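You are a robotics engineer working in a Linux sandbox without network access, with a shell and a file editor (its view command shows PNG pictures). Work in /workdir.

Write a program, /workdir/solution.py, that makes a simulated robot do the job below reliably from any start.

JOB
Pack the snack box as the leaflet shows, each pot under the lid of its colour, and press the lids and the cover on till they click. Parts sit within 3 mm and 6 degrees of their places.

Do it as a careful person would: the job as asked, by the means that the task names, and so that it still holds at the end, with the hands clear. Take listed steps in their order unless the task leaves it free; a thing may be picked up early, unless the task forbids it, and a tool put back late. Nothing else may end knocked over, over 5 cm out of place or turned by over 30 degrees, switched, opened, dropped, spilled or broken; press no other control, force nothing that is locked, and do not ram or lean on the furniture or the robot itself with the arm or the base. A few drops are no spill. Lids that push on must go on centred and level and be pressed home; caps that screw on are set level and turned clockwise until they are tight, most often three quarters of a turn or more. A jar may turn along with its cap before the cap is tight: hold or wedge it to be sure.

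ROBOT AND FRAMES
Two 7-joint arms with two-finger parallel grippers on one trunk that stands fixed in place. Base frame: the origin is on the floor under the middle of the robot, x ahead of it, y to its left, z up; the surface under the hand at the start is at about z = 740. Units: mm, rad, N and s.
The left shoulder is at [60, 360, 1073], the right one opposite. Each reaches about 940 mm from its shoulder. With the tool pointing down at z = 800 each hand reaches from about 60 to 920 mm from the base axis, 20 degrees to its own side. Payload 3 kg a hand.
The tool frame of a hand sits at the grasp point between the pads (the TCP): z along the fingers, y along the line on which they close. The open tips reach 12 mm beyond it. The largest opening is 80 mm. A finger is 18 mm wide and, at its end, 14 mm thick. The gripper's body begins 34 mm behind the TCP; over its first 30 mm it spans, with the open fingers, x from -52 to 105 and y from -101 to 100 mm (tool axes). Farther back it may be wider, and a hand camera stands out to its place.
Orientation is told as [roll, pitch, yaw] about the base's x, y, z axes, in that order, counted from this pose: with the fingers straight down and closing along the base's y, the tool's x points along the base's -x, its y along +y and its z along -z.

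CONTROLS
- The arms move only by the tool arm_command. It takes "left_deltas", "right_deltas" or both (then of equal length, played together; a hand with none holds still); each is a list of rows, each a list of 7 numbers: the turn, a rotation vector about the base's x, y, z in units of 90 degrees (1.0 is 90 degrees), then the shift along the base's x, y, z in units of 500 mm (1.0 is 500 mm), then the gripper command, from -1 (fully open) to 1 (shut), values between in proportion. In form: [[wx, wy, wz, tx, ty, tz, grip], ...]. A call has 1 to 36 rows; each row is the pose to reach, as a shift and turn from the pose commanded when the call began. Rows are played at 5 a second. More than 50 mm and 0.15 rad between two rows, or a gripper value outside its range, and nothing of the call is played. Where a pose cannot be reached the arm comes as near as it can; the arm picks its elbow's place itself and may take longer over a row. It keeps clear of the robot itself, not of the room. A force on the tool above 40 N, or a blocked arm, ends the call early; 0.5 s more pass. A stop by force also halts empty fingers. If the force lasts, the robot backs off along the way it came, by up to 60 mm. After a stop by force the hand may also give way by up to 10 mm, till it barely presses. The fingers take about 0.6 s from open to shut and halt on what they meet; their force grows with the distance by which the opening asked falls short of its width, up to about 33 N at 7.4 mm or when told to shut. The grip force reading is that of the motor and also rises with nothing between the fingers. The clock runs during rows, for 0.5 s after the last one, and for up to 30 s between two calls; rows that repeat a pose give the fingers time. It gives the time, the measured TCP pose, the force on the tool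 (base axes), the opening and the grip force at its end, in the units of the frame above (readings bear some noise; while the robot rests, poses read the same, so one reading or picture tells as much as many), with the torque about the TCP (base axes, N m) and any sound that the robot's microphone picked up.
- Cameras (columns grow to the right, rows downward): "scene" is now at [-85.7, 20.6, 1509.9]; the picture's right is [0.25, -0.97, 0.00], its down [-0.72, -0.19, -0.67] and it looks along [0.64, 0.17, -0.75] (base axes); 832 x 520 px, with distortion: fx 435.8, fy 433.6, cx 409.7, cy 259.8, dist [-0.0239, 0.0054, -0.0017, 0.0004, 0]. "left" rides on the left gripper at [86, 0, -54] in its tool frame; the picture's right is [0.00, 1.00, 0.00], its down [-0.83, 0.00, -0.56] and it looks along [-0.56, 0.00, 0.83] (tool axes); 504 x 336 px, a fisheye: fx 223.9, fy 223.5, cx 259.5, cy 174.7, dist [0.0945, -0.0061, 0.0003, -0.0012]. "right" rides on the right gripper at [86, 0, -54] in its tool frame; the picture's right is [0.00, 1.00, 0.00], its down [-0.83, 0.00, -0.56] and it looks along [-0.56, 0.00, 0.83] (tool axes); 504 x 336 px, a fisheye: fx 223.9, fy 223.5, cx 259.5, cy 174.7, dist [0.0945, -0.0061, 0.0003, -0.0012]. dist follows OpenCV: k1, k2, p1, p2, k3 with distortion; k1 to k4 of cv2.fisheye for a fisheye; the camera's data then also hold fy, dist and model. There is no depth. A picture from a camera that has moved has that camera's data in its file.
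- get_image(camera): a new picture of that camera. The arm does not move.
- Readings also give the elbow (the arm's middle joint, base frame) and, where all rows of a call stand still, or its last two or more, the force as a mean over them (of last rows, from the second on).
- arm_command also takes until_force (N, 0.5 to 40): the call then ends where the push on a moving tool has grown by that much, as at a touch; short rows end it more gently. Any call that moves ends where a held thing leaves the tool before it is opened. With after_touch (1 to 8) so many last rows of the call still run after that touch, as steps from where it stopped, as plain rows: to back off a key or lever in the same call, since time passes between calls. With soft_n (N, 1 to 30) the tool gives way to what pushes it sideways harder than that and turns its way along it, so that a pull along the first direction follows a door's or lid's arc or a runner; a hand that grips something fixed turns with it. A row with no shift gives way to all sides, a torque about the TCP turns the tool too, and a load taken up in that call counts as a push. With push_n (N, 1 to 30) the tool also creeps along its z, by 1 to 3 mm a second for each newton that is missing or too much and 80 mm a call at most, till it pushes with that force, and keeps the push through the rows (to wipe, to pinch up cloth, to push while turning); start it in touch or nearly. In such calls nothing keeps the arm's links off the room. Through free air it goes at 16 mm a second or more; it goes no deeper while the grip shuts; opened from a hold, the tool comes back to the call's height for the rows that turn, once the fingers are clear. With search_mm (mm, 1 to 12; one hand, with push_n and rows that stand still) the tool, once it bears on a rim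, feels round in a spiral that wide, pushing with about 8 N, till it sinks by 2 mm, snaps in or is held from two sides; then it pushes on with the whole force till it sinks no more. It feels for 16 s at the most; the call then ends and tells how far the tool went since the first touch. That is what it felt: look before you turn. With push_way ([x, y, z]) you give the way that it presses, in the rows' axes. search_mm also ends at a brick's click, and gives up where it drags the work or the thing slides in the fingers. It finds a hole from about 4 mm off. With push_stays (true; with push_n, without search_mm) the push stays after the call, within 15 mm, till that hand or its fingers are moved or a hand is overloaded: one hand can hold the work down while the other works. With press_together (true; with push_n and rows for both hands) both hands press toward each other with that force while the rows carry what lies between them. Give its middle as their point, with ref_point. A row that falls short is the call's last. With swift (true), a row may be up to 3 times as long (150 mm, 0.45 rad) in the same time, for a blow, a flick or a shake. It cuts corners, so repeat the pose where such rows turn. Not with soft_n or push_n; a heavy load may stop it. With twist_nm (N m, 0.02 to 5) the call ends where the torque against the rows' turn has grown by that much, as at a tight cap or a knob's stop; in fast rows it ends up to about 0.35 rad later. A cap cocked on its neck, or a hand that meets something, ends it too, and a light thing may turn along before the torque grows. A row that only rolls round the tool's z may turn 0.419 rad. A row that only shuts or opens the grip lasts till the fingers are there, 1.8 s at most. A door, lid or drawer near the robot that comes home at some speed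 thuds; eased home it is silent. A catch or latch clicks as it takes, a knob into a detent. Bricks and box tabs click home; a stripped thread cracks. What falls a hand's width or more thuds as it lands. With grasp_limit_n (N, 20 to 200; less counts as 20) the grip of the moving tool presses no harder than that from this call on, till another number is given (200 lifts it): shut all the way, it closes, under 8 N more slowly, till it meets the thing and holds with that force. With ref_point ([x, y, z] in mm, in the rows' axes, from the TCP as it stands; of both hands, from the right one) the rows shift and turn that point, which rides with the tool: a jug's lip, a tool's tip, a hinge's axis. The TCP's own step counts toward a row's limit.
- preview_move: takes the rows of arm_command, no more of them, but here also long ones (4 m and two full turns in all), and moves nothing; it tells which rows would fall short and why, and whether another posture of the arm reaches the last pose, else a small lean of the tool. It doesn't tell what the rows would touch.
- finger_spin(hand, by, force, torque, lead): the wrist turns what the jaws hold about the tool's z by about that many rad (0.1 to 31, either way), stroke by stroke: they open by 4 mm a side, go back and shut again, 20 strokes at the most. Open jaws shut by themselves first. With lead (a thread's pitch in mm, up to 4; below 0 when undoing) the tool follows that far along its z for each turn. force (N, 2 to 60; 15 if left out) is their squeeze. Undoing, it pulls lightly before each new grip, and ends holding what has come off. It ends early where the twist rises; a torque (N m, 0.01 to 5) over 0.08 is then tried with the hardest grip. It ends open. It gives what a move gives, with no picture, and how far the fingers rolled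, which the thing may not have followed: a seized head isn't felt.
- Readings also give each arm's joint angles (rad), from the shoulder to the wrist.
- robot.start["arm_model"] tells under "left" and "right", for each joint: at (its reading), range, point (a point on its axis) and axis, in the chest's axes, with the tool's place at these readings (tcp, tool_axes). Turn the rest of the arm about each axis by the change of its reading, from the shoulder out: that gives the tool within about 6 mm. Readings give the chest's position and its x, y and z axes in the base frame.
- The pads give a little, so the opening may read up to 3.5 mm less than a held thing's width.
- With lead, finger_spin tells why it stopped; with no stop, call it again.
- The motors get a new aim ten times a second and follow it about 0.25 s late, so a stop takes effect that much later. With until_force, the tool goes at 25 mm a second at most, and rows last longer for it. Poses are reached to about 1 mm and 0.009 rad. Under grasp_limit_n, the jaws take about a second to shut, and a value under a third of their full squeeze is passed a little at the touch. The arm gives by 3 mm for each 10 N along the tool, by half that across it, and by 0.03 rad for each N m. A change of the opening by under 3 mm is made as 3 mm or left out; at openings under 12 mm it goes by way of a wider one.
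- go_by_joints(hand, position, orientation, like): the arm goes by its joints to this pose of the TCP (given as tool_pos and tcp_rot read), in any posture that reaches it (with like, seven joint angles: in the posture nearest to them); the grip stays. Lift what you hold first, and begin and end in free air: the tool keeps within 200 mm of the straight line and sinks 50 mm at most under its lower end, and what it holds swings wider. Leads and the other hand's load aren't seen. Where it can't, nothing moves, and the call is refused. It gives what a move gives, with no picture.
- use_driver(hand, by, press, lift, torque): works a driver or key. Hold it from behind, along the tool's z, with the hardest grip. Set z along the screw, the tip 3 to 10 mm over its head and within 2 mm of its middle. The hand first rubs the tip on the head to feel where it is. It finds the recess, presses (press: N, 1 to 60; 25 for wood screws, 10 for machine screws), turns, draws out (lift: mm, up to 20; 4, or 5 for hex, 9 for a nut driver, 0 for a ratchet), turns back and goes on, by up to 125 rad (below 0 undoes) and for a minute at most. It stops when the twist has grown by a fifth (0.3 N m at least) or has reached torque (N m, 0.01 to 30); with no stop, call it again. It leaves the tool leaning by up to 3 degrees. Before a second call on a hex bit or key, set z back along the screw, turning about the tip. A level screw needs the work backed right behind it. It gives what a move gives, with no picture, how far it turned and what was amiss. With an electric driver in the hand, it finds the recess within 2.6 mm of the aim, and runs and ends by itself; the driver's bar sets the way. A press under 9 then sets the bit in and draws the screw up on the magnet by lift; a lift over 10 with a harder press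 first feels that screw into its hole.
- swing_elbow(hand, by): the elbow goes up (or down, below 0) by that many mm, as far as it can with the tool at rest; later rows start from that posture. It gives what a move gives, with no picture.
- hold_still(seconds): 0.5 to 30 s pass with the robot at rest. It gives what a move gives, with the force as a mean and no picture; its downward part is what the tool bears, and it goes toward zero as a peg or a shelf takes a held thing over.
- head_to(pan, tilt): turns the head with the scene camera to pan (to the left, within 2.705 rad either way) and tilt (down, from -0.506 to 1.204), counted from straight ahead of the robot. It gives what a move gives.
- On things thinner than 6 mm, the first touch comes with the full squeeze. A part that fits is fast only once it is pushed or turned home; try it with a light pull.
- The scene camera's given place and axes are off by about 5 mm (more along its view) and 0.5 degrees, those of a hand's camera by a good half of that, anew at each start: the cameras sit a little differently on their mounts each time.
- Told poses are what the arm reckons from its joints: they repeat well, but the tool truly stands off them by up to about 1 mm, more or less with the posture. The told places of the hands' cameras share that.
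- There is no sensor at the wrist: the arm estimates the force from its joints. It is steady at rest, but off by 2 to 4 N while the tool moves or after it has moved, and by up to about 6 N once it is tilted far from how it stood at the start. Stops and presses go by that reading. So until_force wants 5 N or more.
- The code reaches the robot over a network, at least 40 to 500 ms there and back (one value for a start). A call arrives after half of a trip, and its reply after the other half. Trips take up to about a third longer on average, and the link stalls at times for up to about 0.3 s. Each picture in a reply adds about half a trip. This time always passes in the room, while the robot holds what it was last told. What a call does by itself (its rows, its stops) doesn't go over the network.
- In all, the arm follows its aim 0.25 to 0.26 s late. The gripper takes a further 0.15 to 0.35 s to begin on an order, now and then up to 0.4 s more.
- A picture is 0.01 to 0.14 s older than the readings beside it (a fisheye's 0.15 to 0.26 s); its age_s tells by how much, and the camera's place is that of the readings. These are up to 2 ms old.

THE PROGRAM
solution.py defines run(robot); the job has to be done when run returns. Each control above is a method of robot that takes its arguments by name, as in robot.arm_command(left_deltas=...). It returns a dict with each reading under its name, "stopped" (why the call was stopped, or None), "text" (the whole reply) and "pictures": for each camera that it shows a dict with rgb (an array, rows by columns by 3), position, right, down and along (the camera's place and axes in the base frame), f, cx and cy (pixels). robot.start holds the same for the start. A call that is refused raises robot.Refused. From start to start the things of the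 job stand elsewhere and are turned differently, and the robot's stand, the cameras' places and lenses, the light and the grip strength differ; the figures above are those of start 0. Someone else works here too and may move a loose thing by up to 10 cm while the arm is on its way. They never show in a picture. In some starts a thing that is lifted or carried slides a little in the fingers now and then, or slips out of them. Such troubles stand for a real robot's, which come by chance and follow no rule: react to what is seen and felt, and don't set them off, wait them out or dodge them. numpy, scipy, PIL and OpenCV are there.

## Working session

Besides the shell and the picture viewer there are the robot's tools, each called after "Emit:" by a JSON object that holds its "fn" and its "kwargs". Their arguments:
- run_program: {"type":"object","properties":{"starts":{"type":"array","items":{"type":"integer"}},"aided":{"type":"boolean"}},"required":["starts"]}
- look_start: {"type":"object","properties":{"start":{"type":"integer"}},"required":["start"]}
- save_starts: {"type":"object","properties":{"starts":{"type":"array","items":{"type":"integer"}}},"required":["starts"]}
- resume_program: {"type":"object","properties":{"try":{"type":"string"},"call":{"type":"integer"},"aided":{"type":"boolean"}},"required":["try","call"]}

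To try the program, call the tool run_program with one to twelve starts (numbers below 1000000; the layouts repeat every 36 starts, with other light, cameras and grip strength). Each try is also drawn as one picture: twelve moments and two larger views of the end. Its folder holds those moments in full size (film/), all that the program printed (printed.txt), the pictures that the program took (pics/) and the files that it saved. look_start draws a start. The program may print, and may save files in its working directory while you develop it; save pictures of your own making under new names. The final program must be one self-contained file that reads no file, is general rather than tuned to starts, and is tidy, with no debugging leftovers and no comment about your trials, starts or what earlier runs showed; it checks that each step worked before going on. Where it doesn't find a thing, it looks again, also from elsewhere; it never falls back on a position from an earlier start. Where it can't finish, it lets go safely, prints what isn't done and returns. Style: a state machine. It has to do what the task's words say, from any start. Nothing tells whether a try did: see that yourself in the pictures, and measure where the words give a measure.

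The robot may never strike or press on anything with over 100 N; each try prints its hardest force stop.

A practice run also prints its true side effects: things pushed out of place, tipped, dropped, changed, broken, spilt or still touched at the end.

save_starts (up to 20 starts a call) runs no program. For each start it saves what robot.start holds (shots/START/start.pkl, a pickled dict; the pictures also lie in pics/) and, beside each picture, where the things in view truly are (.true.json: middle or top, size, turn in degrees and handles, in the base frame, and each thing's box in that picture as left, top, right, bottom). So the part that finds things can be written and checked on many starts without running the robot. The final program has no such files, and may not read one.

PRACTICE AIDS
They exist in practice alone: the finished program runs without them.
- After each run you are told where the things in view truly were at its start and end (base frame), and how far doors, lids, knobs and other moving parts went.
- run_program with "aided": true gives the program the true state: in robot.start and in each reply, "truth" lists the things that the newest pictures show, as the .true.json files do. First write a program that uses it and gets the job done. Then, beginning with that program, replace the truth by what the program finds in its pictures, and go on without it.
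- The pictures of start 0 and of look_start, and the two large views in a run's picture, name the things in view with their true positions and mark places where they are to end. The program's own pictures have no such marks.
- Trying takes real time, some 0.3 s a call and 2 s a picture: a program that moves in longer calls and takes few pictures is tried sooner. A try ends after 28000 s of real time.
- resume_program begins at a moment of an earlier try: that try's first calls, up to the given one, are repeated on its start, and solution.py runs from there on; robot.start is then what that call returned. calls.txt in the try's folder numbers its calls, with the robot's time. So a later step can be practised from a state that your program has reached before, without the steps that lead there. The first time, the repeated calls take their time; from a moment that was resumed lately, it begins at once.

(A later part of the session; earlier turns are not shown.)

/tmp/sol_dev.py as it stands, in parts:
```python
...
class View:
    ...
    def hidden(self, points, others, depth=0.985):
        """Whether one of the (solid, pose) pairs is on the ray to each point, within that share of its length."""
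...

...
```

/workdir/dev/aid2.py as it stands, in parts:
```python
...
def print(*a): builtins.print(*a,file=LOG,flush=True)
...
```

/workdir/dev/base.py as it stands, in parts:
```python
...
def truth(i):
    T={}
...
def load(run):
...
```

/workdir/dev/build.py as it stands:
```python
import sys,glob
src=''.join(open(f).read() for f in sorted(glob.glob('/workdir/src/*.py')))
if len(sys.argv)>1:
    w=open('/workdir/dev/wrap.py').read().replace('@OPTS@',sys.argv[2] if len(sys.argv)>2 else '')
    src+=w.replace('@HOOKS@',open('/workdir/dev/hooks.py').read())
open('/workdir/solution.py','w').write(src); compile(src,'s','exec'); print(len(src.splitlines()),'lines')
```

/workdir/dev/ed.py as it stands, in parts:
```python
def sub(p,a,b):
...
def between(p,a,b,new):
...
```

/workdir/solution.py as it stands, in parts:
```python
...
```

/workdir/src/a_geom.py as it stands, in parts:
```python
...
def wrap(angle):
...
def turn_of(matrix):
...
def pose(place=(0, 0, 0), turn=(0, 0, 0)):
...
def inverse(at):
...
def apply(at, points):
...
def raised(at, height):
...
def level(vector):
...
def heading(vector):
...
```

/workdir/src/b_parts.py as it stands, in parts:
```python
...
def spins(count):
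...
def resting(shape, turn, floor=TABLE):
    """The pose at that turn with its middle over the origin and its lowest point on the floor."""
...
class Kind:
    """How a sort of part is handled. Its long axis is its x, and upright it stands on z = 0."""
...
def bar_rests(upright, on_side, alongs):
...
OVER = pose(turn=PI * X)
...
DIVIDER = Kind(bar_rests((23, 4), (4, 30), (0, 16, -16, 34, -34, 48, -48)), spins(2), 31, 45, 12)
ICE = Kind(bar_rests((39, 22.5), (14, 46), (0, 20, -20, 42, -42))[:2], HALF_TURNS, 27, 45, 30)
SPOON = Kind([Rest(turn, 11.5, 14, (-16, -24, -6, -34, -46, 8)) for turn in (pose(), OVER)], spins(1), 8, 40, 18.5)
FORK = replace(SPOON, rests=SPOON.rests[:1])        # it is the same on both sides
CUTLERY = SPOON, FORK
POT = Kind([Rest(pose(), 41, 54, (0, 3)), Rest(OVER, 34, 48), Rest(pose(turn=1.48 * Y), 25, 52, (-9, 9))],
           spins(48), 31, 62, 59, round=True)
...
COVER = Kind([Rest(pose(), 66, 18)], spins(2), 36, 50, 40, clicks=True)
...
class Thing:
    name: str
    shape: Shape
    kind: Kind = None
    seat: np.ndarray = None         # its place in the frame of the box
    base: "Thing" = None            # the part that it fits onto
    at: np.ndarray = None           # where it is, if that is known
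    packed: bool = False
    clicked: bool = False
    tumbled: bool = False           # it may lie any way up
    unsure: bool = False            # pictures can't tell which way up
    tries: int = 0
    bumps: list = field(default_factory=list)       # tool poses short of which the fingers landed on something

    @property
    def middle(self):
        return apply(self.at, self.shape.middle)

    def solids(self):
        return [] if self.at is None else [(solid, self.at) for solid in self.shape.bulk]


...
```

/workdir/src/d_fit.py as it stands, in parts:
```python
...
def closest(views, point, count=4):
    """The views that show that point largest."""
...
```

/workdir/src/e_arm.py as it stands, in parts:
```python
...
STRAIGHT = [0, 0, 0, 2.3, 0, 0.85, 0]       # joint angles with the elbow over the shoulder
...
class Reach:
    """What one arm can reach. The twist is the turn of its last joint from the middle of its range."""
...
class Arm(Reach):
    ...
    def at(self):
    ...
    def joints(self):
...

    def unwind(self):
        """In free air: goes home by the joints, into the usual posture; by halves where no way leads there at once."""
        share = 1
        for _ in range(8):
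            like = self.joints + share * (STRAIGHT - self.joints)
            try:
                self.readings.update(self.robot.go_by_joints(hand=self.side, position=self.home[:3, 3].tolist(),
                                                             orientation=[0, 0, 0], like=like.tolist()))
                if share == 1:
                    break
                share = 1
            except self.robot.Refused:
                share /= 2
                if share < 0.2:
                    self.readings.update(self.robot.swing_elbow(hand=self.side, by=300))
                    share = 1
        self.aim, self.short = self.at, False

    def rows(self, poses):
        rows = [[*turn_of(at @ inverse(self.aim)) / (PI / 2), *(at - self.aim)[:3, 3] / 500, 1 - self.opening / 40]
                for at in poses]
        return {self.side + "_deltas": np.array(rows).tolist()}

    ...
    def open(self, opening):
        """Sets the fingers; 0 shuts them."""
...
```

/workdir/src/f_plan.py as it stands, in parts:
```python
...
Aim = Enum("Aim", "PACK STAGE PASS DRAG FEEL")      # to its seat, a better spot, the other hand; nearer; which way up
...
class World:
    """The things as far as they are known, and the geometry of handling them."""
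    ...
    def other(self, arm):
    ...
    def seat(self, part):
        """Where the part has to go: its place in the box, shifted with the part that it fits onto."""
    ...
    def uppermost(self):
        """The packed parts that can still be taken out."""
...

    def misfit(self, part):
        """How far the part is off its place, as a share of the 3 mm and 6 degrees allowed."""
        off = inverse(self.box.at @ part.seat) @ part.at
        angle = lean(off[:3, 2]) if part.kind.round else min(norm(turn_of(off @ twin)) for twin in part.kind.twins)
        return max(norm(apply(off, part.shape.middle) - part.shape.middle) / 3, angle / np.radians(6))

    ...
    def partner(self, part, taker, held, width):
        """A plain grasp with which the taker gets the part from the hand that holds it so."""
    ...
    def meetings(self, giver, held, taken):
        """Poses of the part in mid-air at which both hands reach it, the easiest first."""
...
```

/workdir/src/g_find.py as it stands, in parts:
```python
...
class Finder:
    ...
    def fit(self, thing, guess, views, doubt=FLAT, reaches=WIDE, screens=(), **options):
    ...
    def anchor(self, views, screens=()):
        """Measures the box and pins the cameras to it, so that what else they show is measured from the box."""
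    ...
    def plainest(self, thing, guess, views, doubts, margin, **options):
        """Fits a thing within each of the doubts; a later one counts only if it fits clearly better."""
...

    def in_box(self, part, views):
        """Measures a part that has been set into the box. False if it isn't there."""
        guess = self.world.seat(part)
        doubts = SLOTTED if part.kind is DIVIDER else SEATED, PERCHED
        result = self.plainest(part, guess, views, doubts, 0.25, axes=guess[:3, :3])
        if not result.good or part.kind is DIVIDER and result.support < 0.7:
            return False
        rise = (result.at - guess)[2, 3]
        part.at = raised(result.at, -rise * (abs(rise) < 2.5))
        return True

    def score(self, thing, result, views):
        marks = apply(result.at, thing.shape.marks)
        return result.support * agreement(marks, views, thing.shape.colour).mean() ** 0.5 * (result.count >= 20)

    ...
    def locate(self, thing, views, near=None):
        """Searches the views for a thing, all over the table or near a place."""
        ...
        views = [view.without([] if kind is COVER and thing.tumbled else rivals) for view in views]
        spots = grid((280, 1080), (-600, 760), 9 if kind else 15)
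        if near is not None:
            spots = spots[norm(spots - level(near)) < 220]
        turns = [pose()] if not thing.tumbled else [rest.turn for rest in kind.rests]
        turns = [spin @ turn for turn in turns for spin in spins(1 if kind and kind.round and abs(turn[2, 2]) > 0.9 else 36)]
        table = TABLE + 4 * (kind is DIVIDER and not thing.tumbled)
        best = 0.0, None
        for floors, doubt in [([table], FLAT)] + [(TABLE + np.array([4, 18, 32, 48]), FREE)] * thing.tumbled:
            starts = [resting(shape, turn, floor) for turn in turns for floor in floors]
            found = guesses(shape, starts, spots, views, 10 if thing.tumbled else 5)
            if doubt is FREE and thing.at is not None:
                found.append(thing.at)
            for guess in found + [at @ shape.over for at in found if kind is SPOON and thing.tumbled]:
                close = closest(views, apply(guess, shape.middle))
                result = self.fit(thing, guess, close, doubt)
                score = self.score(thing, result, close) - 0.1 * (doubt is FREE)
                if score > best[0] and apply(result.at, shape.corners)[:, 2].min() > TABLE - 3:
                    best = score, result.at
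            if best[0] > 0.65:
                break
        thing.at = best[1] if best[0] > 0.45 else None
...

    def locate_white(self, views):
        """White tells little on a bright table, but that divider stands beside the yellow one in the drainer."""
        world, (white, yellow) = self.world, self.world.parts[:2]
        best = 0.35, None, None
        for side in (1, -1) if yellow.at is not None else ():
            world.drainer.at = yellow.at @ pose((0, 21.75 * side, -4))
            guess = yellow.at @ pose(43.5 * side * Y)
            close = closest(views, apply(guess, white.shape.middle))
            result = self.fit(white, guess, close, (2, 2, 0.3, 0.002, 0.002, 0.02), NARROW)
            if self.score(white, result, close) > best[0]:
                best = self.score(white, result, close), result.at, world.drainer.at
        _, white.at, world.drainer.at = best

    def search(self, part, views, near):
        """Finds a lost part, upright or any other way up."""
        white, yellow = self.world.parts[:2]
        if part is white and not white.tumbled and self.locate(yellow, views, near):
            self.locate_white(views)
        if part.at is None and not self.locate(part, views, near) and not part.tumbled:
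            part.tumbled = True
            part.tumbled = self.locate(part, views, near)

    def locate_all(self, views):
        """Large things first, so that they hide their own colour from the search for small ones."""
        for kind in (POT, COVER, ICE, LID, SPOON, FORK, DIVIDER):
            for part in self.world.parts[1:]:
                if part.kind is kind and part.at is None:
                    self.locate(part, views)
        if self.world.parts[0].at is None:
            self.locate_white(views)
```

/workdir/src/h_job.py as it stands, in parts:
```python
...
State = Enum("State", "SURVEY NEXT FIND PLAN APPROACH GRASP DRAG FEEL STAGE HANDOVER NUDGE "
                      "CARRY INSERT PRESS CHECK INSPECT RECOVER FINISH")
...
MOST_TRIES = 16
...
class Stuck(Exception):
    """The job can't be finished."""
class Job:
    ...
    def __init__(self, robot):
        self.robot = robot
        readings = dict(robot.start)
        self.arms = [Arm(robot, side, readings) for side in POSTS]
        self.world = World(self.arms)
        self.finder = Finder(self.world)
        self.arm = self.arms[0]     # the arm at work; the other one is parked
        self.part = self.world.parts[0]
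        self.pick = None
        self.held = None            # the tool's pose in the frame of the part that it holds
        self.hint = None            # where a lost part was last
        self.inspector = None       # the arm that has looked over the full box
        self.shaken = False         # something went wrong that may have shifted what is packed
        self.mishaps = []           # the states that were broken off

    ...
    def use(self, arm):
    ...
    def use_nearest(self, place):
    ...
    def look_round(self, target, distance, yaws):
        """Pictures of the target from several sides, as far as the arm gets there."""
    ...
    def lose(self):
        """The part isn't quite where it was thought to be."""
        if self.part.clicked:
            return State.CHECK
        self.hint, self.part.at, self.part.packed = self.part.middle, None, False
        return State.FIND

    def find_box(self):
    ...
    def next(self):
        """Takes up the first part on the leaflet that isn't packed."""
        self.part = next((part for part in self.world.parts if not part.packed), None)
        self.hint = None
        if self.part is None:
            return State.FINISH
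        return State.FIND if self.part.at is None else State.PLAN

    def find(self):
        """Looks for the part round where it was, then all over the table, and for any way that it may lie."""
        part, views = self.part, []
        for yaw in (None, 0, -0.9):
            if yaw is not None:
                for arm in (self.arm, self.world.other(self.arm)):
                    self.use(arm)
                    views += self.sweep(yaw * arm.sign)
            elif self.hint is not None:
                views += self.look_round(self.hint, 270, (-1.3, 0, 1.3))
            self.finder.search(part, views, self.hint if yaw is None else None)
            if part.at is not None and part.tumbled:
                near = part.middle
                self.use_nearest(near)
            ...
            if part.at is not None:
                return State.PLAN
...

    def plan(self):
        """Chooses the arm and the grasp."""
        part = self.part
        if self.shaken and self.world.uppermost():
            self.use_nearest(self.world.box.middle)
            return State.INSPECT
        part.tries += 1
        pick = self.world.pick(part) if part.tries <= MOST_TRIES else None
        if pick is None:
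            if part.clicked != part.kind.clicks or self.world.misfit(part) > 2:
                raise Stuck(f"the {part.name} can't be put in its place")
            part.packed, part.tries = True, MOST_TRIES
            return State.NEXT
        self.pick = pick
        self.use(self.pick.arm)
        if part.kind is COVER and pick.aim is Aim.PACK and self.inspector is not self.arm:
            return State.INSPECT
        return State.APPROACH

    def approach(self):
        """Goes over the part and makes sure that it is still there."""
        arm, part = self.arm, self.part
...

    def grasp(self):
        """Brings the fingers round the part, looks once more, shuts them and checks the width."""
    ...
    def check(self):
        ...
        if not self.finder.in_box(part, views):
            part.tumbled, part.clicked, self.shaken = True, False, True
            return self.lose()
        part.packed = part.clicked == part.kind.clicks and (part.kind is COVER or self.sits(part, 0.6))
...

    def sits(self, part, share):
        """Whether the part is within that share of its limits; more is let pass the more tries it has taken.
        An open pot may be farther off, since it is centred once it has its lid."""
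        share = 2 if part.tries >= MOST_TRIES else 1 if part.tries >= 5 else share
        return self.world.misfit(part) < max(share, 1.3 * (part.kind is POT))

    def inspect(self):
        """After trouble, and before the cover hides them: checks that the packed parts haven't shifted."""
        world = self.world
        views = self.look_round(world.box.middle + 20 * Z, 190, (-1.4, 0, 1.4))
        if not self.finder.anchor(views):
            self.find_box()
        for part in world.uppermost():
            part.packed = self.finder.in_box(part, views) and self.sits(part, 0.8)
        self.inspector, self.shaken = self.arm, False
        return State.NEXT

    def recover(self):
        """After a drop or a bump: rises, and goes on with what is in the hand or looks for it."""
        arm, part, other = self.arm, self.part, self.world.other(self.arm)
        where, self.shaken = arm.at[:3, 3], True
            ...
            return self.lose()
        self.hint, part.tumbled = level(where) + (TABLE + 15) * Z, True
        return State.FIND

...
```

```bash
cd /workdir; cat src/d_fit.py; cat dev/ed.py; cat dev/hook_drop.py; cat dev/wrap.py; cat dev/sum.py
```

```text
# ---------------------------------------------------------------- finding things

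FLAT = (20, 20, 0.3, 0.002, 0.002, 0.4)         # how far a pose may be off: on the table,
EDGE_ON = (0.7, 20, 0.3, 0.002, 0.002, 0.4)     # a divider seen along its length,
ANCHOR = (10, 10, 0.7, 0.003, 0.003, 0.1)       # the box before a camera that is taken as exact,
SEATED = (3, 3, 1, 0.02, 0.02, 0.05)            # on its seat,
SLOTTED = (0.2, 3, 1, 0.02, 0.005, 0.02)        # between the walls,
PERCHED = (3, 3, 3, 0.1, 0.1, 0.05)             # caught above its seat,
BELOW = (1, 1, 0.1, 0.01, 0.01, 0.01)           # a pot under the lid that comes onto it,
FIXED = (0.2, 0.2, 0.1, 0.01, 0.002, 0.002)     # a divider under the other,
HELD = (1.5, 0.5, 0.5, 0.001, 0.005, 0.005)     # in the fingers, along the tool's axes,
SAGGED = (1.5, 0.5, 4, 0.001, 0.005, 0.005)     # slid down in them,
TIPPED = (3, 0.5, 1, 0.001, 0.15, 0.005)        # turned in them,
SWUNG = (3, 0.5, 4, 0.001, 0.15, 0.005)         # both,
FREE = (15, 15, 15, 0.3, 0.3, 0.3)              # anywhere
WIDE, NARROW = (16, 10, 6, 3, 2), (7, 4, 2, 2)  # reach of the edge search, round by round


@dataclass
class Fit:
    at: np.ndarray
    support: float          # the share of the visible outline that the pictures bear out
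    count: int              # on so many points
    cameras: list
    mount: np.ndarray

    @property
    def good(self):
        return self.support > 0.5 and self.count >= 15

    @property
    def absent(self):
        return self.support < 0.25 and self.count >= 15


def fit(shape, guess, views, others, peers, doubt=FLAT, reaches=WIDE, axes=np.eye(3), calibrate=False, even=False,
        vivid=False):
    """Moves the shape, within its doubt along the axes, till its outline lies on the edges in the views.
    Each camera may give within its own doubt, and gloss may make all its edges seem a little in or
    out; with `calibrate` the cameras also share an unknown error of the mount. With `even` a short edge
    counts as much as a long one."""
    pivot = apply(guess, shape.middle)
    near = [[view.in_line(pairs, pivot, shape.radius + 15) for pairs in (others, peers)] for view in views]
    spread = np.concatenate([doubt, [3, 3, 7, 0.008, 0.008, 0.008] if calibrate else np.full(6, 1e-6)]
                            + [np.append(view.doubt, 0.4) for view in views])
    state = np.zeros(len(spread))

    def unpack():
        mount = pose(state[6:9], state[9:12])
        return (nudged(guess, axes @ state[:3], axes @ state[3:6], pivot), mount,
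                [view.at @ mount @ pose(own[:3], own[3:6]) for view, own in zip(views, state[12:].reshape(-1, 7))])

    for reach in reaches:
        at, mount, cameras = unpack()
        rows, offsets, shares, count, total = [np.zeros((0, len(state)))], [[]], [[]], 0, 1e-9
        for index, (view, camera) in enumerate(zip(views, cameras)):
            points, normals, scale = view.outline(shape, at, *near[index], camera, 1.5 if even else 4)
            if len(points) < 5:
                continue
            offset, found = view.edges(points, normals, scale, shape.colour, reach, camera, vivid)
            share = 8 / (normals @ normals.T > 0.9).sum(1) if even else np.ones(len(points))
            count, total = count + len(points), total + share.sum()
            row = np.zeros((len(points), len(state)))
            row[:, :6] = np.hstack([normals @ axes, np.cross(points - apply(at, shape.middle), normals) @ axes])
            own = np.hstack([normals @ camera[:3, :3], np.cross(points - camera[:3, 3], normals) @ camera[:3, :3]])
            row[:, 6:12] = row[:, 12 + 7 * index:18 + 7 * index] = -own
            row[:, 18 + 7 * index] = scale
            rows.append((row / scale[:, None])[found])
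            offsets.append(offset[found] - state[18 + 7 * index])
            shares.append(share[found])
        rows, offsets, shares = np.vstack(rows) * spread, np.concatenate(offsets), np.concatenate(shares)
        step = np.zeros(len(state))
        for tolerance in np.geomspace(reach, max(0.7, reach / 5), 5):
            weight = shares / (1 + ((offsets - rows @ step) / tolerance) ** 2) ** 2 / (1.5 * tolerance) ** 2
            step = np.linalg.solve(rows.T @ (rows * weight[:, None]) + np.eye(len(state)),
                                   rows.T @ (weight * offsets) - state / spread)
        state += step * spread
    at, mount, cameras = unpack()
    return Fit(at, shares[np.abs(offsets - rows @ step) < 1.1].sum() / total, count, cameras, mount)


def agreement(points, views, colour):
    """The mean likeness to that colour over the views that have the points."""
    total, count = np.zeros(points.shape[:-1]), np.zeros(points.shape[:-1])
    for view in views:
        like, inside = view.shows(points, colour)
        total, count = total + like, count + inside
    return total / np.maximum(count + 0.3, 1)


def guesses(shape, starts, spots, views, count):
    """The likeliest of the `starts` poses shifted to the spots: those on their colour, with other colours round them."""
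    found = []
    ring = np.array([(shape.radius + 20) * bearing(k * PI / 4) for k in range(8)])
    for height in {round(apply(start, shape.middle)[2], 1) for start in starts}:
        like = agreement(spots + height * Z, views, shape.colour)
        shifts, like = spots[like > 0.15], like[like > 0.15]
        alone = 1 - agreement(shifts[:, None] + ring + height * Z, views, shape.colour).mean(1)
        order = np.argsort(-like * alone)[:400]
        shifts, alone = shifts[order], alone[order]
        for start in starts:
            if len(shifts) and round(apply(start, shape.middle)[2], 1) == height:
                scores = alone * agreement(apply(start, shape.marks) + shifts[:, None], views, shape.colour).mean(1)
                for _ in range(4):
                    best = scores.argmax()
                    found.append((scores[best], pose(shifts[best]) @ start))
                    scores[norm(shifts - shifts[best]) < 25] = 0
    kept = []
    for score, at in sorted(found, key=lambda entry: -entry[0]):
        if score > 0.15 and len(kept) < count and not any(alike(shape, at, other) for other in kept):
            kept.append(at)
    return kept


def alike(shape, one, other):
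    """Whether two poses are so near each other that a fit from either ends the same."""
    distance = norm(apply(one, shape.marks) - apply(other, shape.marks))
    return distance.max() < 18


def find_leaflet(views):
    """The leaflet's foot is a straight line of its width with paper behind, and table before and beside it."""
    paper = apply(pose(turn=0.43 * Y), [(0, y, z) for y in np.linspace(-205, 205, 14) for z in (8, 40)])
    table = [(-10, y, 0) for y in np.linspace(-205, 205, 14)]
    table += [(x, y, 0) for x in (-5, 15) for y in (-260, -245, -230, 230, 245, 260)]
    spots = grid((650, 1100), (-350, 550), 11, TABLE)
    spots = spots[agreement(spots + (10, 0, 15), views, "white") * agreement(spots - (15, 0, 0), views, "wood") > 0.05]
    best = 0.3, None
    for yaw in np.arange(-0.7, 0.71, 0.04) if len(spots) else ():
        turn = pose(turn=yaw * Z)
        scores = (agreement(apply(turn, paper) + spots[:, None], views, "white").mean(1)
                  * agreement(apply(turn, table) + spots[:, None], views, "wood").mean(1)) ** 0.5
        if scores.max() > best[0]:
            best = scores.max(), pose(spots[scores.argmax()]) @ turn
    return best[1]


def bay_contrast(at, views):
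    """How much the brightness changes along the box where its two cross walls should be."""
    lines = apply(at, np.stack(np.meshgrid(np.arange(8, 55.0), np.arange(-45, 46.0, 5), 29), -1)[:, :, 0])
    total = 0
    for view in views:
        pixels, inside = view.project(lines)
        if inside.all():
            total += np.abs(np.diff(np.median(np.log(sample(view.rgb, pixels).sum(-1) + 10), axis=0))).sum()
    return total


def closest(views, point, count=4):
    """The views that show that point largest."""
    views = [view for view in views if view.project(point)[1] and not view.hidden(point[None], view.screens)[0]]
    return sorted(views, key=lambda view: norm(view.at[:3, 3] - point) / view.focal[0] * (1 + view.doubt[0] / 5))[:count]
def sub(p,a,b):
    p='/workdir/'+p; s=open(p).read(); assert s.count(a)==1,(p,a,s.count(a)); open(p,'w').write(s.replace(a,b))
def between(p,a,b,new):
    p='/workdir/'+p; s=open(p).read(); i=s.index(a); j=s.index(b,i+1); open(p,'w').write(s[:i]+new+s[j:])
_DROPPED = set(); _RNG = None
def _before_carry(job):
    global _RNG
    part, arm = job.part, job.arm
    if _RNG is None: _RNG = np.random.default_rng(int(abs(job.robot.start['right_tool_pos'][0]) * 10) + DEV.get('seed', 0))
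    if part.name in _DROPPED or _RNG.random() > (0.9 if part.kind in (DIVIDER, ICE, COVER) else 0.6): _DROPPED.add(part.name); return
    _DROPPED.add(part.name)
    twin = job.world.seating(part, arm, job.held)[1]
    if twin is None: return
    held = twin @ job.held; goal = raised(job.world.seat(part) @ held, part.kind.hover)
    pts = np.vstack([hand_skin(arm.width), apply(inverse(job.held), part.shape.skin)])
    poses = arm.course(arm.aim, job.world.route(arm, arm.at, goal, pts), 22)
    k = max(2, int(len(poses) * _RNG.uniform(0.1, 1.0)))
    _log('  DROP at %d/%d' % (k, len(poses)))
    poses = poses[:k + 3]; head, tail = poses[:-5], poses[-5:]
    if head: arm.play(head)
    arm.opening = min(80, arm.load + 20); arm.load = 0
    arm.play(tail + tail[-1:] * 4)
    raise Dropped


# ======== dev wrapper
import pickle, time, traceback
DEV = dict(@OPTS@)
_LOG = open('log.txt', 'w'); _T = {}; _VIEWS = []; _FITS = []
_NAMES = {'teal snack box': 'box', 'green toddler spoon': 'spoon', 'orange toddler fork': 'fork', 'snack box cover': 'cover', 'small drainer': 'drainer'}
def _short(n): return _NAMES.get(n, n.replace('snack ', '').replace('pot lid', 'lid'))
def _log(*a): print(*a, file=_LOG, flush=True)
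def _r(v, k=1): return '[' + ' '.join('%.*f' % (k, x) for x in v) + ']'
def _tpose(t):
    a = np.radians(t['yaw']) + (PI / 2 if _short(t['name']) in ('spoon', 'fork', 'ice pack') else 0)
    return pose(t['centre'][:2] + [t['foot_top_z'][0]], a * Z)
class _Robot:
    def __init__(s, r):
        s.r = r; s.start = r.start; s.Refused = r.Refused; s.n = 0; s.t = 0; s.upd(r.start); s.pecks = 0
    def upd(s, L):
        for t in L.get('truth') or []: _T[_short(t['name'])] = t
        s.t = L.get('t', s.t); return L
    def __getattr__(s, k):
        def f(**kw):
            s.n += 1
            try: L = s.upd(getattr(s.r, k)(**kw))
            except s.r.Refused as e: _log('   REFUSED', k, e); raise
            if k == 'go_by_joints': _log('  UNWIND')
            if k == 'preview_move': _log('    preview', {a: b for a, b in L.items() if 'short' in a})
            if k == 'arm_command':
                h = 'left' if 'left_deltas' in kw else 'right'; rows = kw[h + '_deltas']
                extra = {a: b for a, b in L.items() if not a.startswith(('left', 'right', 'chest', 'head ', 'stopped')) and a not in ('t', 'text', 'truth', 'pictures', 'stopped') and b}
                _log('    #%d' % s.n, h[0], len(rows), 'd', _r(np.array(rows[-1][3:6]) * 500), '->', _r(L[h + '_tool_pos']), 'F', _r(L[h + '_contact_force']), 'w', L[h + '_grip_width'], 'J', _r(L[h + '_joint angles'][:3]), ('STOP ' + L['stopped'][11:17]+L['stopped'].split(':')[-1][:32]) if L['stopped'] else '', extra or '')
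            return L
        return f
def _err(thing, at):
    t = _T.get(thing.name)
    if t is None or at is None: return ''
    tp = _tpose(t); d = apply(at, thing.shape.middle) - t['centre']
    if t['tilt'] < 3: d[2] = at[2, 3] - tp[2, 3]
    y = np.degrees(heading(at[:3, 0]) - heading(tp[:3, 0])); per = 360 if thing.name in ('spoon', 'fork', 'box') else 180
    return 'err ' + _r(d) + ('' if thing.kind and thing.kind.round else ' yaw %.1f' % ((y + per / 2) % per - per / 2)) + ' tilt %.0f/%d' % (np.degrees(lean(at[:3, 2])), t['tilt'])
def _rel(part):
    if part.name not in _T or 'box' not in _T: return ''
    o = inverse(_tpose(_T['box']) @ part.seat) @ _tpose(_T[part.name])
    return 'true ' + _r(o[:3, 3]) + ' yaw %.0f tilt %d' % (0 if part.kind.round else (np.degrees(heading(o[:3, 0])) + 90) % 180 - 90, _T[part.name]['tilt'])
_fit0 = Finder.fit; _quiet = [0]
def _fit(self, thing, guess, views, doubt=FLAT, *a, **k):
    r = _fit0(self, thing, guess, views, doubt, *a, **k)
    if not _quiet[0]:
        _log('   fit', thing.name, 'v%s' % [getattr(v, 'index', -1) for v in views], 's%.2f n%d' % (r.support, r.count), 'moved', _r((r.at - guess)[:3, 3]), _err(thing, r.at), ('mount ' + _r(r.mount[:3, 3]) + _r(turn_of(r.mount), 4)) if k.get('calibrate') else '')
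    _FITS.append((thing.name, [getattr(v, 'index', -1) for v in views], guess, r.at, r.support, r.cameras, _quiet[0], {t.name: t.at for t in self.world.things}))
    return r
Finder.fit = _fit
_low0 = Job.lower
def _lower(self, *a, **k):
    h = _low0(self, *a, **k); _log('  LOW %.1f' % h); return h
Job.lower = _lower
_loc0 = Finder.locate; _sc0 = Finder.score; _SC = []
def _score(self, *a): _SC.append(_sc0(self, *a)); return _SC[-1]
def _locate(self, thing, *a, **k):
    _quiet[0] += 1; _SC.clear(); t0 = time.time(); r = _loc0(self, thing, *a, **k); _quiet[0] -= 1
    _log('   locate', thing.name, r, 'tumbled' * thing.tumbled, _r(_SC, 2), _err(thing, thing.at), '%.0fs' % (time.time() - t0)); return r
Finder.locate = _locate; Finder.score = _score
_v0 = View.__init__
def _vinit(self, picture, mount, doubt, gains=None, screens=()):
    _v0(self, picture, mount, doubt, gains, screens); self.index = len(_VIEWS)
    _VIEWS.append((picture, mount, doubt, self.gains, [at for _, at in screens], dict(_T)))
View.__init__ = _vinit
def _state(name):
    f = getattr(Job, name)
    def g(self):
        _log('%s %s %s #%d t%.0f' % (name.upper(), self.part and self.part.name, self.arm.side, self.robot.n, self.robot.t))
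        hook = globals().get('_before_' + name)
        if hook: hook(self)
        _up = self.world.uppermost(); r = f(self); p = self.part
        if name == 'plan' and r is State.APPROACH: k = self.pick; t = p.at @ k.grasp.tool; _log('  pick', k.aim.name, k.arm.side, 'c%.0f lean%.0f slack%.0f open%.0f' % (k.cost, np.degrees(lean(-t[:3, 2])), k.arm.slack(t), k.opening), _r(k.grasp.held[:3, 3]))
        if name == 'check' and p.at is not None: _log('  RESULT', p.name, p.packed, 'misfit %.2f' % self.world.misfit(p), 'seen', _r((inverse(self.world.box.at @ p.seat) @ p.at)[:3, 3]), _rel(p))
        if name == 'inspect':
            for p in _up: _log('  INSPECT', p.name, p.packed, 'misfit %.2f' % self.world.misfit(p), _rel(p))
        return r
    setattr(Job, name, g)
for _s in State: _state(_s.name.lower())
@HOOKS@
def run(robot):
    t0 = time.time(); job = Job(_Robot(robot))
    try: job.run()
    except SystemExit: pass
    except Exception: _log(traceback.format_exc()); print(traceback.format_exc()[-600:])
    _log('real %.0f cpu %.0f' % (time.time() - t0, time.process_time()))
    pickle.dump((_VIEWS, _FITS), open('log.pkl', 'wb'))
import sys,glob,re,os
for d in sorted(sum((glob.glob(f'/workdir/runs/{a}*') for a in sys.argv[1:]),[])):
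    out=[];cur=None
    for l in open(d+'/log.txt'):
        w=l.split()
        if l[0]!=' ' and w and w[0].isupper() and '#' in l:
            name=''.join(x[0] for x in w[1:-3]) if len(w)>5 else w[1][:3]
            if name!=cur: out.append('\n  '+name+':'); cur=name
            if w[0] not in('NEXT','APPROACH','PLAN','CARRY','GRASP','CHECK'): out.append('see' if w[0]=='INSPECT' else w[0][:3].lower())
        elif l.startswith('  pick'): out.append(w[1][:2]+w[2][0]+(w[4] if w[4]!='lean0' else ''))
        elif l.startswith('  DROP'): out.append('DROP')
        elif l.startswith('  UNWIND'): out.append('unw')
        elif l.startswith('  LOW'): out.append('%.0f'%float(w[1]))
        elif l.startswith('  RESULT'): out.append(('' if 'True' in l else 'BAD ')+w[w.index('misfit')+1])
        elif l.startswith('  INSPECT'):
            if 'False' in l: out.append(l.strip())
        elif l.startswith('    #'):
            if 'snap' in l: out.append('snap@'+re.search(r'F \[\S+ \S+ (\S+)\]',l).group(1))
            if 'STOP' in l and 'changed b' not in l: out.append('SLIP' if 'held thing left' in l else 'STOP'+w[0]+'('+l.split('STOP')[1][8:32].strip()+')')
            for k in ('fall short','crack'):
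                if k in l: out.append(k.upper()+w[0])
        elif l.startswith('   locate') and (cur!='wd' or 'False' in l): out.append('loc'+('+' if 'True' in l else '-')+(re.search(r'tilt (\S+)',l).group(1) if 'tumbled' in l and 'tilt' in l else ''))
        elif l.startswith(('   REF','Trace','real')) or 'Error' in l: out.append(l.strip()[:100])
    T=' '.join(out).split('\n'); keep=[t[:420] for t in T if os.environ.get('ALL') or not re.fullmatch(r'  \w+: (sur )?(see )?(unw )?(ST[lr]\S* -?[01] sta -?[01] fin loc\+ )?PA[lr]\S* (unw )?-?[01] (unw )?ins ((\d+ )?-?\d ){1,2}(pre \d snap\S+ )?(unw )?0\.\d+ ',t)]
    print(d.split('/')[-1],'\n'.join(keep))
```

```bash
cd /workdir; cat > /tmp/e1.py <<'EOF'
exec(open('/workdir/dev/ed.py').read())
between('src/e_arm.py','    def unwind(self):','    def rows(self, poses):','''    def go_home(self, share, ahead):
        """Goes home by the joints, and so by that share toward the usual posture. False if no way leads there."""
        place, like = self.home[:3, 3] + ahead * X, self.joints + share * (STRAIGHT - self.joints)
        try:
            self.readings.update(self.robot.go_by_joints(hand=self.side, position=place.tolist(),
                                                         orientation=[0, 0, 0], like=like.tolist()))
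        except self.robot.Refused:
            return False
        return True

    def unwind(self):
        """In free air: brings the arm into its usual posture, in stages if need be."""
        for _ in range(4):
            if not any(self.go_home(share, ahead) for share in (1, 0.5, 0.25) for ahead in (50, 0, -50)):
                self.readings.update(self.robot.swing_elbow(hand=self.side, by=300))
            if abs(self.joints[2]) < 0.3 and abs(self.joints[4]) < 1:
                break
        self.aim, self.short = self.at, False

''')
between('src/b_parts.py','SPOON = Kind(','CUTLERY = ','''SPOON = Kind(bar_rests((11.5, 14), (13, 12), (-16, -24, -6, -34, -46, 8)), spins(1), 8, 40, 17.5)
FORK = replace(SPOON, rests=SPOON.rests[:2], twins=[pose(), raised(OVER, 12)])      # the same on both sides
''')
sub('src/b_parts.py','''    tries: int = 0
''','''    hint: np.ndarray = None         # where it was last, once it is lost
    tries: int = 0
    leeway: float = 0               # a misfit that can't be bettered
''')
sub('src/f_plan.py','''    def misfit(self, part):''','''    def boxed(self, part):
        """Whether the part lies in or on the box."""
        return (np.abs(apply(inverse(self.box.at), part.middle)[:2]) < (125, 72)).all()

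    def mislay(self, part):
        """Forgets the pose of a part that isn't quite where it was thought to be."""
        part.tumbled |= self.boxed(part)
        part.hint, part.at, part.packed = part.middle, None, False

    def misfit(self, part):''')
between('src/g_find.py','    def in_box(self','    def score(','''    def in_box(self, part, views):
        """Measures a part that has been set into the box. False if it isn't there, None if it is hidden."""
        guess = self.world.seat(part)
        doubts = SLOTTED if part.kind is DIVIDER else SEATED, PERCHED
        result = self.plainest(part, guess, views, doubts, 0.25, axes=guess[:3, :3])
        if result.count < 15:
            return None
        if result.support < (0.7 if part.kind is DIVIDER else 0.65 if part.kind in CUTLERY else 0.5):
            return False
        rise = (result.at - guess)[2, 3]
        part.at = raised(result.at, -rise * (abs(rise) < 2.5))
        return True

''')
sub('src/g_find.py','''            if doubt is FREE and thing.at is not None:
                found.append(thing.at)
''','''            if doubt is FREE:
                found += [at for at in (thing.at, world.seat(thing)) if at is not None]
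''')
between('src/g_find.py','    def locate_white(','    def locate_all(','''    def locate_white(self, views):
        """White tells little on a bright table, but that divider stands beside the yellow one in the drainer."""
        world, (white, yellow) = self.world, self.world.parts[:2]
        best = 0.35, None, world.drainer.at
        for side in (1, -1) if yellow.at is not None else ():
            world.drainer.at = yellow.at @ pose((0, 21.75 * side, -4))
            guess = yellow.at @ pose(43.5 * side * Y)
            close = closest(views, apply(guess, white.shape.middle))
            result = self.fit(white, guess, close, (2, 2, 0.3, 0.002, 0.002, 0.02), NARROW)
            if self.score(white, result, close) > best[0]:
                best = self.score(white, result, close), result.at, world.drainer.at
        _, white.at, world.drainer.at = best
        white.tumbled &= white.at is None

    def search(self, part, views, near):
        """Finds a lost part, upright or any other way up."""
        white, yellow = self.world.parts[:2]
        if part is white and not yellow.tumbled and not yellow.packed:
            before = yellow.at
            if self.locate(yellow, views, near):
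                self.locate_white(views)
            else:
                yellow.at = before
        if part.at is None and not self.locate(part, views, near) and not part.tumbled:
            part.tumbled = True
            part.tumbled = self.locate(part, views, near)

''')
p='src/h_job.py'
sub(p,'''        self.hint = None            # where a lost part was last
''','')
sub(p,'''        self.hint, self.part.at, self.part.packed = self.part.middle, None, False
''','''        self.world.mislay(self.part)
''')
sub(p,'''        self.hint = None
        if self.part is None:''','''        if self.part is None:''')
sub(p,'''            elif self.hint is not None:
                views += self.look_round(self.hint, 270, (-1.3, 0, 1.3))
            self.finder.search(part, views, self.hint if yaw is None else None)
''','''            elif part.hint is not None:
                views += self.look_round(part.hint, 270, (-1.3, 0, 1.3))
            self.finder.search(part, views, part.hint if yaw is None else None)
''')
between(p,'    def plan(self):','    def approach(self):','''    def plan(self):
        """Chooses the arm and the grasp. A part that is within its limits is left there if it is hard to get at."""
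        world, part = self.world, self.part
        if self.shaken and world.uppermost() and not world.boxed(part):
            self.use_nearest(world.box.middle)
            return State.INSPECT
        part.tries += 1
        pick = world.pick(part) if part.tries <= MOST_TRIES else None
        misfit = world.misfit(part) if part.clicked == part.kind.clicks else np.inf
        if pick is None or misfit < 1 and (pick.aim is not Aim.PACK or part.tries > 5):
            if misfit > 2:
                raise Stuck(f"the {part.name} can't be put in its place")
            part.packed, part.leeway = True, misfit + 0.2
            return State.NEXT
        self.pick = pick
        self.use(pick.arm)
        if part.kind is COVER and pick.aim is Aim.PACK and self.inspector is not self.arm and not world.boxed(part):
            return State.INSPECT
        return State.APPROACH

''')
sub(p,'''        if twin is None:
            return State.STAGE
''','''        if twin is None or part.kind is COVER and self.shaken:
            return State.STAGE
''')
sub(p,'''            part.tumbled, part.clicked, self.shaken = True, False, True
''','''            part.clicked, self.shaken = False, True
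''')
between(p,'    def sits(','    def recover(','''    def sits(self, part, share):
        """Whether the part is within that share of its limits, or within all of them after some tries.
        An open pot may be farther off, since it is centred once it has its lid."""
        return self.world.misfit(part) < max(share, part.tries >= 5, part.leeway, 1.3 * (part.kind is POT))

    def inspect(self):
        """After trouble, and before the cover hides them: checks that the packed parts haven't shifted."""
        world = self.world
        views = self.look_round(world.box.middle + 20 * Z, 190, (-1.4, 0, 1.4))
        if not self.finder.anchor(views):
            self.find_box()
        for part in world.uppermost():
            there = self.finder.in_box(part, views)
            part.packed = there is None or there and self.sits(part, 0.8)
            if there is False and not part.clicked:
                world.mislay(part)
        self.inspector, self.shaken = self.arm, False
        return State.NEXT

''')
sub(p,'''        self.hint, part.tumbled = level(where)''','''        part.hint, part.tumbled = level(where)''')
EOF
python3 /tmp/e1.py && grep -n "hint" src/*.py; cat dev/plan36.py; cat dev/base.py; cat src/a_geom.py | sed -n 1,60p
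```

```text
src/b_parts.py:132:    hint: np.ndarray = None         # where it was last, once it is lost
src/f_plan.py:117:        part.hint, part.at, part.packed = part.middle, None, False
src/h_job.py:230:            elif part.hint is not None:
src/h_job.py:231:                views += self.look_round(part.hint, 270, (-1.3, 0, 1.3))
src/h_job.py:232:            self.finder.search(part, views, part.hint if yaw is None else None)
src/h_job.py:498:        part.hint, part.tumbled = level(where) + (TABLE + 15) * Z, True
exec(open('base.py').read())
LF=pickle.load(open('leaflets.pkl','rb')); A=[Reach('left'),Reach('right')]; W=World(A)
def desc(pk,at):
    t=at@pk.grasp.tool; sk=np.degrees(norm(turn_of(inverse(pk.grasp.held)@pk.grasp.tool)))
    return f"{pk.aim.name} {pk.arm.side[0]} c{pk.cost:.0f} ln{np.degrees(lean(-t[:3,2])):.0f} sk{sk:.0f} x{pk.grasp.held[0,3]:.0f} sl{pk.arm.slack(t):.0f} rm{W.room(t,pk.opening,p if pk.aim is Aim.DRAG else None):.0f}"
for i in map(int,sys.argv[1:]) if sys.argv[1:] else range(36):
    T=truth(i); t0=time.time(); msg=[]
    T.setdefault('drainer',pose((T['white divider'][:3,3]+T['yellow divider'][:3,3])/2-4*Z,turn_of(T['white divider'])))
    for t in W.things: t.at=T.get(t.name); t.packed=False
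    W.leaflet.at=LF[i]
    for p in W.parts:
        pk=W.pick(p)
        if pk is None: msg.append(p.name+': NONE')
        elif pk.aim is not Aim.PACK or pk.cost>8.5:
            m=p.name+': '+desc(pk,p.at)
            if pk.aim is Aim.STAGE:
                pk.arm.at=p.at@pk.grasp.held; st=W.staging(p,pk.arm,pk.grasp.held); m+=' ->'+('NOSPOT' if st is None else '%.0f'%norm(level(st[:3,3]-p.at[:3,3])))
            msg.append(m)
        p.at=W.seat(p); p.packed=True
    print(i,'%.0fs'%(time.time()-t0),' | '.join(msg),flush=True)
import sys,pickle,glob,json,time,os
for _f in sorted(glob.glob('/workdir/src/*.py')): exec(compile(open(_f).read(),_f,'exec'))
NAMES={'teal snack box':'box','green toddler spoon':'spoon','orange toddler fork':'fork','snack box cover':'cover','small drainer':'drainer'}
def short(n): return NAMES.get(n,n.replace('snack ','').replace('pot lid','lid'))
def tpose(t):
    a=np.radians(t['yaw'])+(PI/2 if short(t['name']) in('spoon','fork','ice pack') else 0)
    return pose(t['centre'][:2]+[t['foot_top_z'][0]],a*Z)
def truth(i):
    T={}
    for c in ['scene','left','right']:
        for t in json.load(open(f'/workdir/shots/{i}/pics/000_{c}.true.json'))['things']: T[short(t['name'])]=tpose(t)
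    return T
def draw(v,items,others=(),s=2,cam=None,crop=None,peers=()):
    im=cv2.resize(np.clip(v.rgb*1.1,0,255).astype(np.uint8),None,fx=s,fy=s,interpolation=cv2.INTER_CUBIC); cam=v.at if cam is None else cam; U=[]
    for sh,at in items:
        P,N,sc=v.outline(sh,at,[o for o in others if o[1] is not at],list(peers),cam)
        if not len(P): continue
        off,ok=v.edges(P,N,sc,sh.colour,2,cam); uv=(v.project(P,cam)[0]+0.5)*s-0.5; U.append(uv)
        for u,o,k in zip(uv,off,ok): cv2.circle(im,(int(round(u[0])),int(round(u[1]))),1 if s>1.2 else 0,(0,0,255) if k and abs(o)<1.1 else (255,0,255),-1)
    if crop:
        U=np.vstack(U) if U else np.array([[250*s,170*s]]); c=((U.min(0)+U.max(0))/2).astype(int); im=cv2.copyMakeBorder(im,crop,crop,crop,crop,0)[c[1]+crop//2:c[1]+crop//2+crop,c[0]+crop//2:c[0]+crop//2+crop]
    return im
def mosaic(ims,cols,name='a.png'):
    ims=list(ims); H=max(i.shape[0] for i in ims);W=max(i.shape[1] for i in ims)
    ims=[cv2.copyMakeBorder(i,0,H-i.shape[0],0,W-i.shape[1],0) for i in ims]
    while len(ims)%cols: ims.append(np.zeros_like(ims[0]))
    cv2.imwrite('/workdir/v/'+name,np.vstack([np.hstack(ims[k:k+cols]) for k in range(0,len(ims),cols)])[:,:,::-1])
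def load(run):
    V,F=pickle.load(open(glob.glob(f'/workdir/runs/{run}*/log.pkl')[0] if '_' not in run else f'/workdir/runs/{run}/log.pkl','rb')); out=[]
    for k,(p,mount,doubt,gains,scr,T) in enumerate(V):
        v=View(p,mount,doubt,gains,list(zip([TIP,SHANK,TIP,SHANK,PALM],scr))); v.index=k; v.T=T; out.append(v)
    return out,F
_W=[]
def world():
    if not _W: _W.append(World([Reach('left'),Reach('right')]))
    return _W[0]
def setup(f):
    W=world()
    for t in W.things: t.at=f[7][t.name]
    return W,next(t for t in W.things if t.name==f[0])
def showfit(V,f,k=0,s=2,crop=None):
    W,t=setup(f); return draw(V[f[1][k]],[(t.shape,f[3])],W.solids(t),s,f[5][k],crop,[(so,p.at) for p in Finder(W).peers(t) for so in p.shape.solids])
"""Packs the snack box as its leaflet shows.

Every part is a set of convex solids. Its pose comes from fitting the outline of those solids
to the pictures. A state machine takes the parts in the leaflet's order: find, grasp, carry,
set in, press, check. Units are mm, rad and N; poses are 4 x 4 matrices in the base frame.
"""
import copy
import itertools
from dataclasses import dataclass, field, replace
from enum import Enum

import cv2
import numpy as np
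from scipy.spatial import ConvexHull
from scipy.spatial.transform import Rotation

PI = np.pi
X, Y, Z = np.eye(3)
TABLE = 740.0


# ---------------------------------------------------------------- geometry

def norm(v):
    return np.linalg.norm(v, axis=-1)


def dot(a, b):
    return (a * b).sum(-1)


def unit(v):
    return v / np.maximum(norm(v), 1e-12)[..., None]


def wrap(angle):
    return (angle + PI) % (2 * PI) - PI


def turned(vector):
    return cv2.Rodrigues(np.array(vector, float))[0]


def turn_of(matrix):
    return Rotation.from_matrix(matrix[:3, :3]).as_rotvec()


def pose(place=(0, 0, 0), turn=(0, 0, 0)):
    result = np.eye(4)
    result[:3, :3], result[:3, 3] = turned(turn), place
    return result


def frame(place, y, z):
    result = np.eye(4)
    result[:3] = np.column_stack([np.cross(y, z), y, z, place])
    return result


def inverse(at):
```

```bash
cd /workdir; cat > /tmp/e2.py <<'EOF'
exec(open('/workdir/dev/ed.py').read())
sub('src/g_find.py','''        for floors, doubt in [([table], FLAT)] + [(TABLE + np.array([4, 18, 32, 48]), FREE)] * thing.tumbled:
''','''        levels = [([table], FLAT), (TABLE + np.array([4, 18, 32, 48]), FREE)]
        for floors, doubt in levels if thing.tumbled else levels[:1]:
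''')
sub('dev/wrap.py',"'tumbled' * thing.tumbled","'tumbled' * bool(thing.tumbled)")
sub('src/h_job.py','''        return self.world.misfit(part) < max(share, part.tries >= 5, part.leeway, 1.3 * (part.kind is POT))
''','''        share = 1.3 if part.kind is POT else 1 if part.tries >= 5 else share
        return self.world.misfit(part) < max(share, part.leeway)
''')
EOF
python3 /tmp/e2.py; cat > dev/t30.py <<'EOF'
exec(open('base.py').read())
LF=pickle.load(open('leaflets.pkl','rb')); A=[Reach('left'),Reach('right')]; W=World(A)
for i in (0,7,31):
    T=truth(i)
    T.setdefault('drainer',pose((T['white divider'][:3,3]+T['yellow divider'][:3,3])/2-4*Z,turn_of(T['white divider'])))
    for t in W.things: t.at=T.get(t.name); t.packed=False
    W.leaflet.at=LF[i]
    for p in W.parts[:3]: p.at=W.seat(p); p.packed=True
    for p in W.parts[3:5]:
        home=p.at
        for where in ('table','seat'):
          for q in (0,1,3,2):
            t0=time.time()
            base=home if where=='table' else W.seat(p)
            r=resting(p.shape,pose(turn=q*PI/2*X),base[2,3]); p.at=pose(level(base[:3,3]),heading(base[:3,0])*Z)@r
            pk=W.pick(p); m=''
            if pk and pk.aim is Aim.PASS:
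                g=W.partner(p,W.other(pk.arm),pk.grasp.held,pk.grasp.width); m='partner x%.0f meetings %d'%(g.held[0,3],len(W.meetings(pk.arm,pk.grasp.held,g.held)))
            print(i,p.name,where,q,pk and (pk.aim.name,pk.arm.side,round(pk.cost),pk.grasp.held[:3,3].round()),m,'misfit %.1f'%W.misfit(p),'%.1fs'%(time.time()-t0))
        p.at=W.seat(p); p.packed=True
EOF
cd dev; python3 t30.py
```

```text
0 spoon table 0 ('DRAG', 'left', 7, array([-20.,   3.,  29.]))  misfit 181.2 0.3s
0 spoon table 1 ('PASS', 'left', 42, array([-48.,   6.,   6.])) partner x-16 meetings 90 misfit 181.1 0.1s
0 spoon table 3 ('PASS', 'left', 42, array([-48.,  -6.,   6.])) partner x-16 meetings 94 misfit 181.1 0.1s
0 spoon table 2 ('PASS', 'left', 42, array([-48.,   0.,  -5.])) partner x-6 meetings 118 misfit 181.2 0.1s
0 spoon seat 0 ('STAGE', 'left', 25, array([-48.,   0.,  17.]))  misfit 0.1 0.7s
0 spoon seat 1 ('PASS', 'left', 44, array([-48.,   6.,   6.])) partner x-16 meetings 88 misfit 15.0 0.8s
0 spoon seat 3 ('PASS', 'left', 44, array([-48.,  -6.,   6.])) partner x-16 meetings 87 misfit 15.0 0.8s
0 spoon seat 2 ('PASS', 'left', 42, array([-48.,   0.,  -5.])) partner x-6 meetings 101 misfit 30.0 0.8s
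0 fork table 0 ('PACK', 'left', 3, array([-16.,   0.,  15.]))  misfit 169.1 0.0s
0 fork table 1 ('PASS', 'left', 30, array([-5.,  5.,  6.])) partner x-46 meetings 86 misfit 169.1 0.3s
0 fork table 3 ('PASS', 'left', 30, array([-5., -5.,  6.])) partner x-46 meetings 87 misfit 169.1 0.3s
0 fork table 2 ('PACK', 'left', 3, array([-16.,  -0.,  -3.]))  misfit 169.1 0.0s
0 fork seat 0 ('PACK', 'left', 6, array([-16.,   0.,  15.]))  misfit 0.0 0.3s
0 fork seat 1 ('PASS', 'left', 31, array([-46.,   6.,   6.])) partner x8 meetings 84 misfit 15.0 1.7s
0 fork seat 3 ('PASS', 'left', 31, array([-46.,  -6.,   6.])) partner x8 meetings 93 misfit 15.0 1.8s
0 fork seat 2 ('PACK', 'left', 6, array([-16.,  -0.,  -3.]))  misfit 0.0 0.3s
7 spoon table 0 ('PACK', 'left', 2, array([-16.,   0.,  15.]))  misfit 166.3 0.0s
7 spoon table 1 ('PASS', 'left', 28, array([-15.,   6.,   6.])) partner x-46 meetings 90 misfit 166.2 0.2s
7 spoon table 3 ('PASS', 'left', 28, array([-15.,  -6.,   6.])) partner x-46 meetings 92 misfit 166.2 0.2s
7 spoon table 2 ('PASS', 'left', 27, array([-16.,   0.,  -3.])) partner x-46 meetings 119 misfit 166.3 0.1s
7 spoon seat 0 ('STAGE', 'left', 25, array([-45.,   0.,  17.]))  misfit 0.1 0.6s
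7 spoon seat 1 ('PASS', 'left', 43, array([-48.,   6.,   6.])) partner x-16 meetings 90 misfit 15.0 0.8s
7 spoon seat 3 ('PASS', 'left', 43, array([-48.,  -6.,   6.])) partner x-16 meetings 94 misfit 15.0 0.8s
7 spoon seat 2 ('PASS', 'left', 42, array([-48.,   0.,  -5.])) partner x-6 meetings 118 misfit 30.0 0.8s
7 fork table 0 ('PACK', 'left', 2, array([-16.,   0.,  15.]))  misfit 162.3 0.0s
7 fork table 1 ('PASS', 'left', 29, array([-5.,  5.,  6.])) partner x-46 meetings 91 misfit 162.2 0.4s
7 fork table 3 ('PASS', 'left', 29, array([-5., -5.,  6.])) partner x-46 meetings 92 misfit 162.2 0.4s
7 fork table 2 ('PACK', 'left', 2, array([-16.,  -0.,  -3.]))  misfit 162.3 0.0s
7 fork seat 0 ('PACK', 'left', 5, array([-16.,   0.,  15.]))  misfit 0.0 0.2s
7 fork seat 1 ('PASS', 'left', 30, array([-46.,   6.,   6.])) partner x8 meetings 84 misfit 15.0 1.1s
7 fork seat 3 ('PASS', 'left', 30, array([-46.,  -6.,   6.])) partner x8 meetings 93 misfit 15.0 1.1s
7 fork seat 2 ('PACK', 'left', 5, array([-16.,  -0.,  -3.]))  misfit 0.0 0.2s
31 spoon table 0 ('PACK', 'left', 2, array([-16.,   0.,  15.]))  misfit 117.7 0.0s
31 spoon table 1 ('PASS', 'left', 29, array([8., 5., 6.])) partner x-46 meetings 91 misfit 117.6 0.4s
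31 spoon table 3 ('PASS', 'left', 29, array([ 8., -5.,  6.])) partner x-46 meetings 90 misfit 117.6 0.4s
31 spoon table 2 ('PASS', 'left', 27, array([-16.,   0.,  -3.])) partner x-46 meetings 119 misfit 117.7 0.1s
31 spoon seat 0 ('STAGE', 'left', 25, array([-45.,   0.,  17.]))  misfit 0.1 0.6s
31 spoon seat 1 ('PASS', 'left', 43, array([-48.,   6.,   6.])) partner x-16 meetings 90 misfit 15.0 0.6s
31 spoon seat 3 ('PASS', 'left', 43, array([-48.,  -6.,   6.])) partner x-16 meetings 94 misfit 15.0 0.7s
31 spoon seat 2 ('PASS', 'left', 41, array([-48.,   0.,  -5.])) partner x-6 meetings 118 misfit 30.0 0.7s
31 fork table 0 ('PACK', 'left', 2, array([-16.,   0.,  15.]))  misfit 137.3 0.0s
31 fork table 1 ('PASS', 'left', 29, array([-46.,   6.,   6.])) partner x8 meetings 84 misfit 137.2 0.3s
31 fork table 3 ('PASS', 'left', 29, array([-46.,  -6.,   6.])) partner x8 meetings 93 misfit 137.2 0.3s
31 fork table 2 ('PACK', 'left', 2, array([-16.,  -0.,  -3.]))  misfit 137.3 0.0s
31 fork seat 0 ('PACK', 'left', 4, array([-16.,   0.,  15.]))  misfit 0.0 0.1s
31 fork seat 1 ('PASS', 'left', 29, array([-46.,   6.,   6.])) partner x8 meetings 84 misfit 15.0 1.1s
31 fork seat 3 ('PASS', 'left', 29, array([-46.,  -6.,   6.])) partner x8 meetings 93 misfit 15.0 1.1s
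31 fork seat 2 ('PACK', 'left', 4, array([-16.,  -0.,  -3.]))  misfit 0.0 0.1s
```

```bash
cd /workdir; cp dev/hook_drop.py dev/hooks.py; python3 dev/build.py dev; python3 -c "import ast;ast.parse(open('solution.py').read())"
```

```text
2010 lines
```

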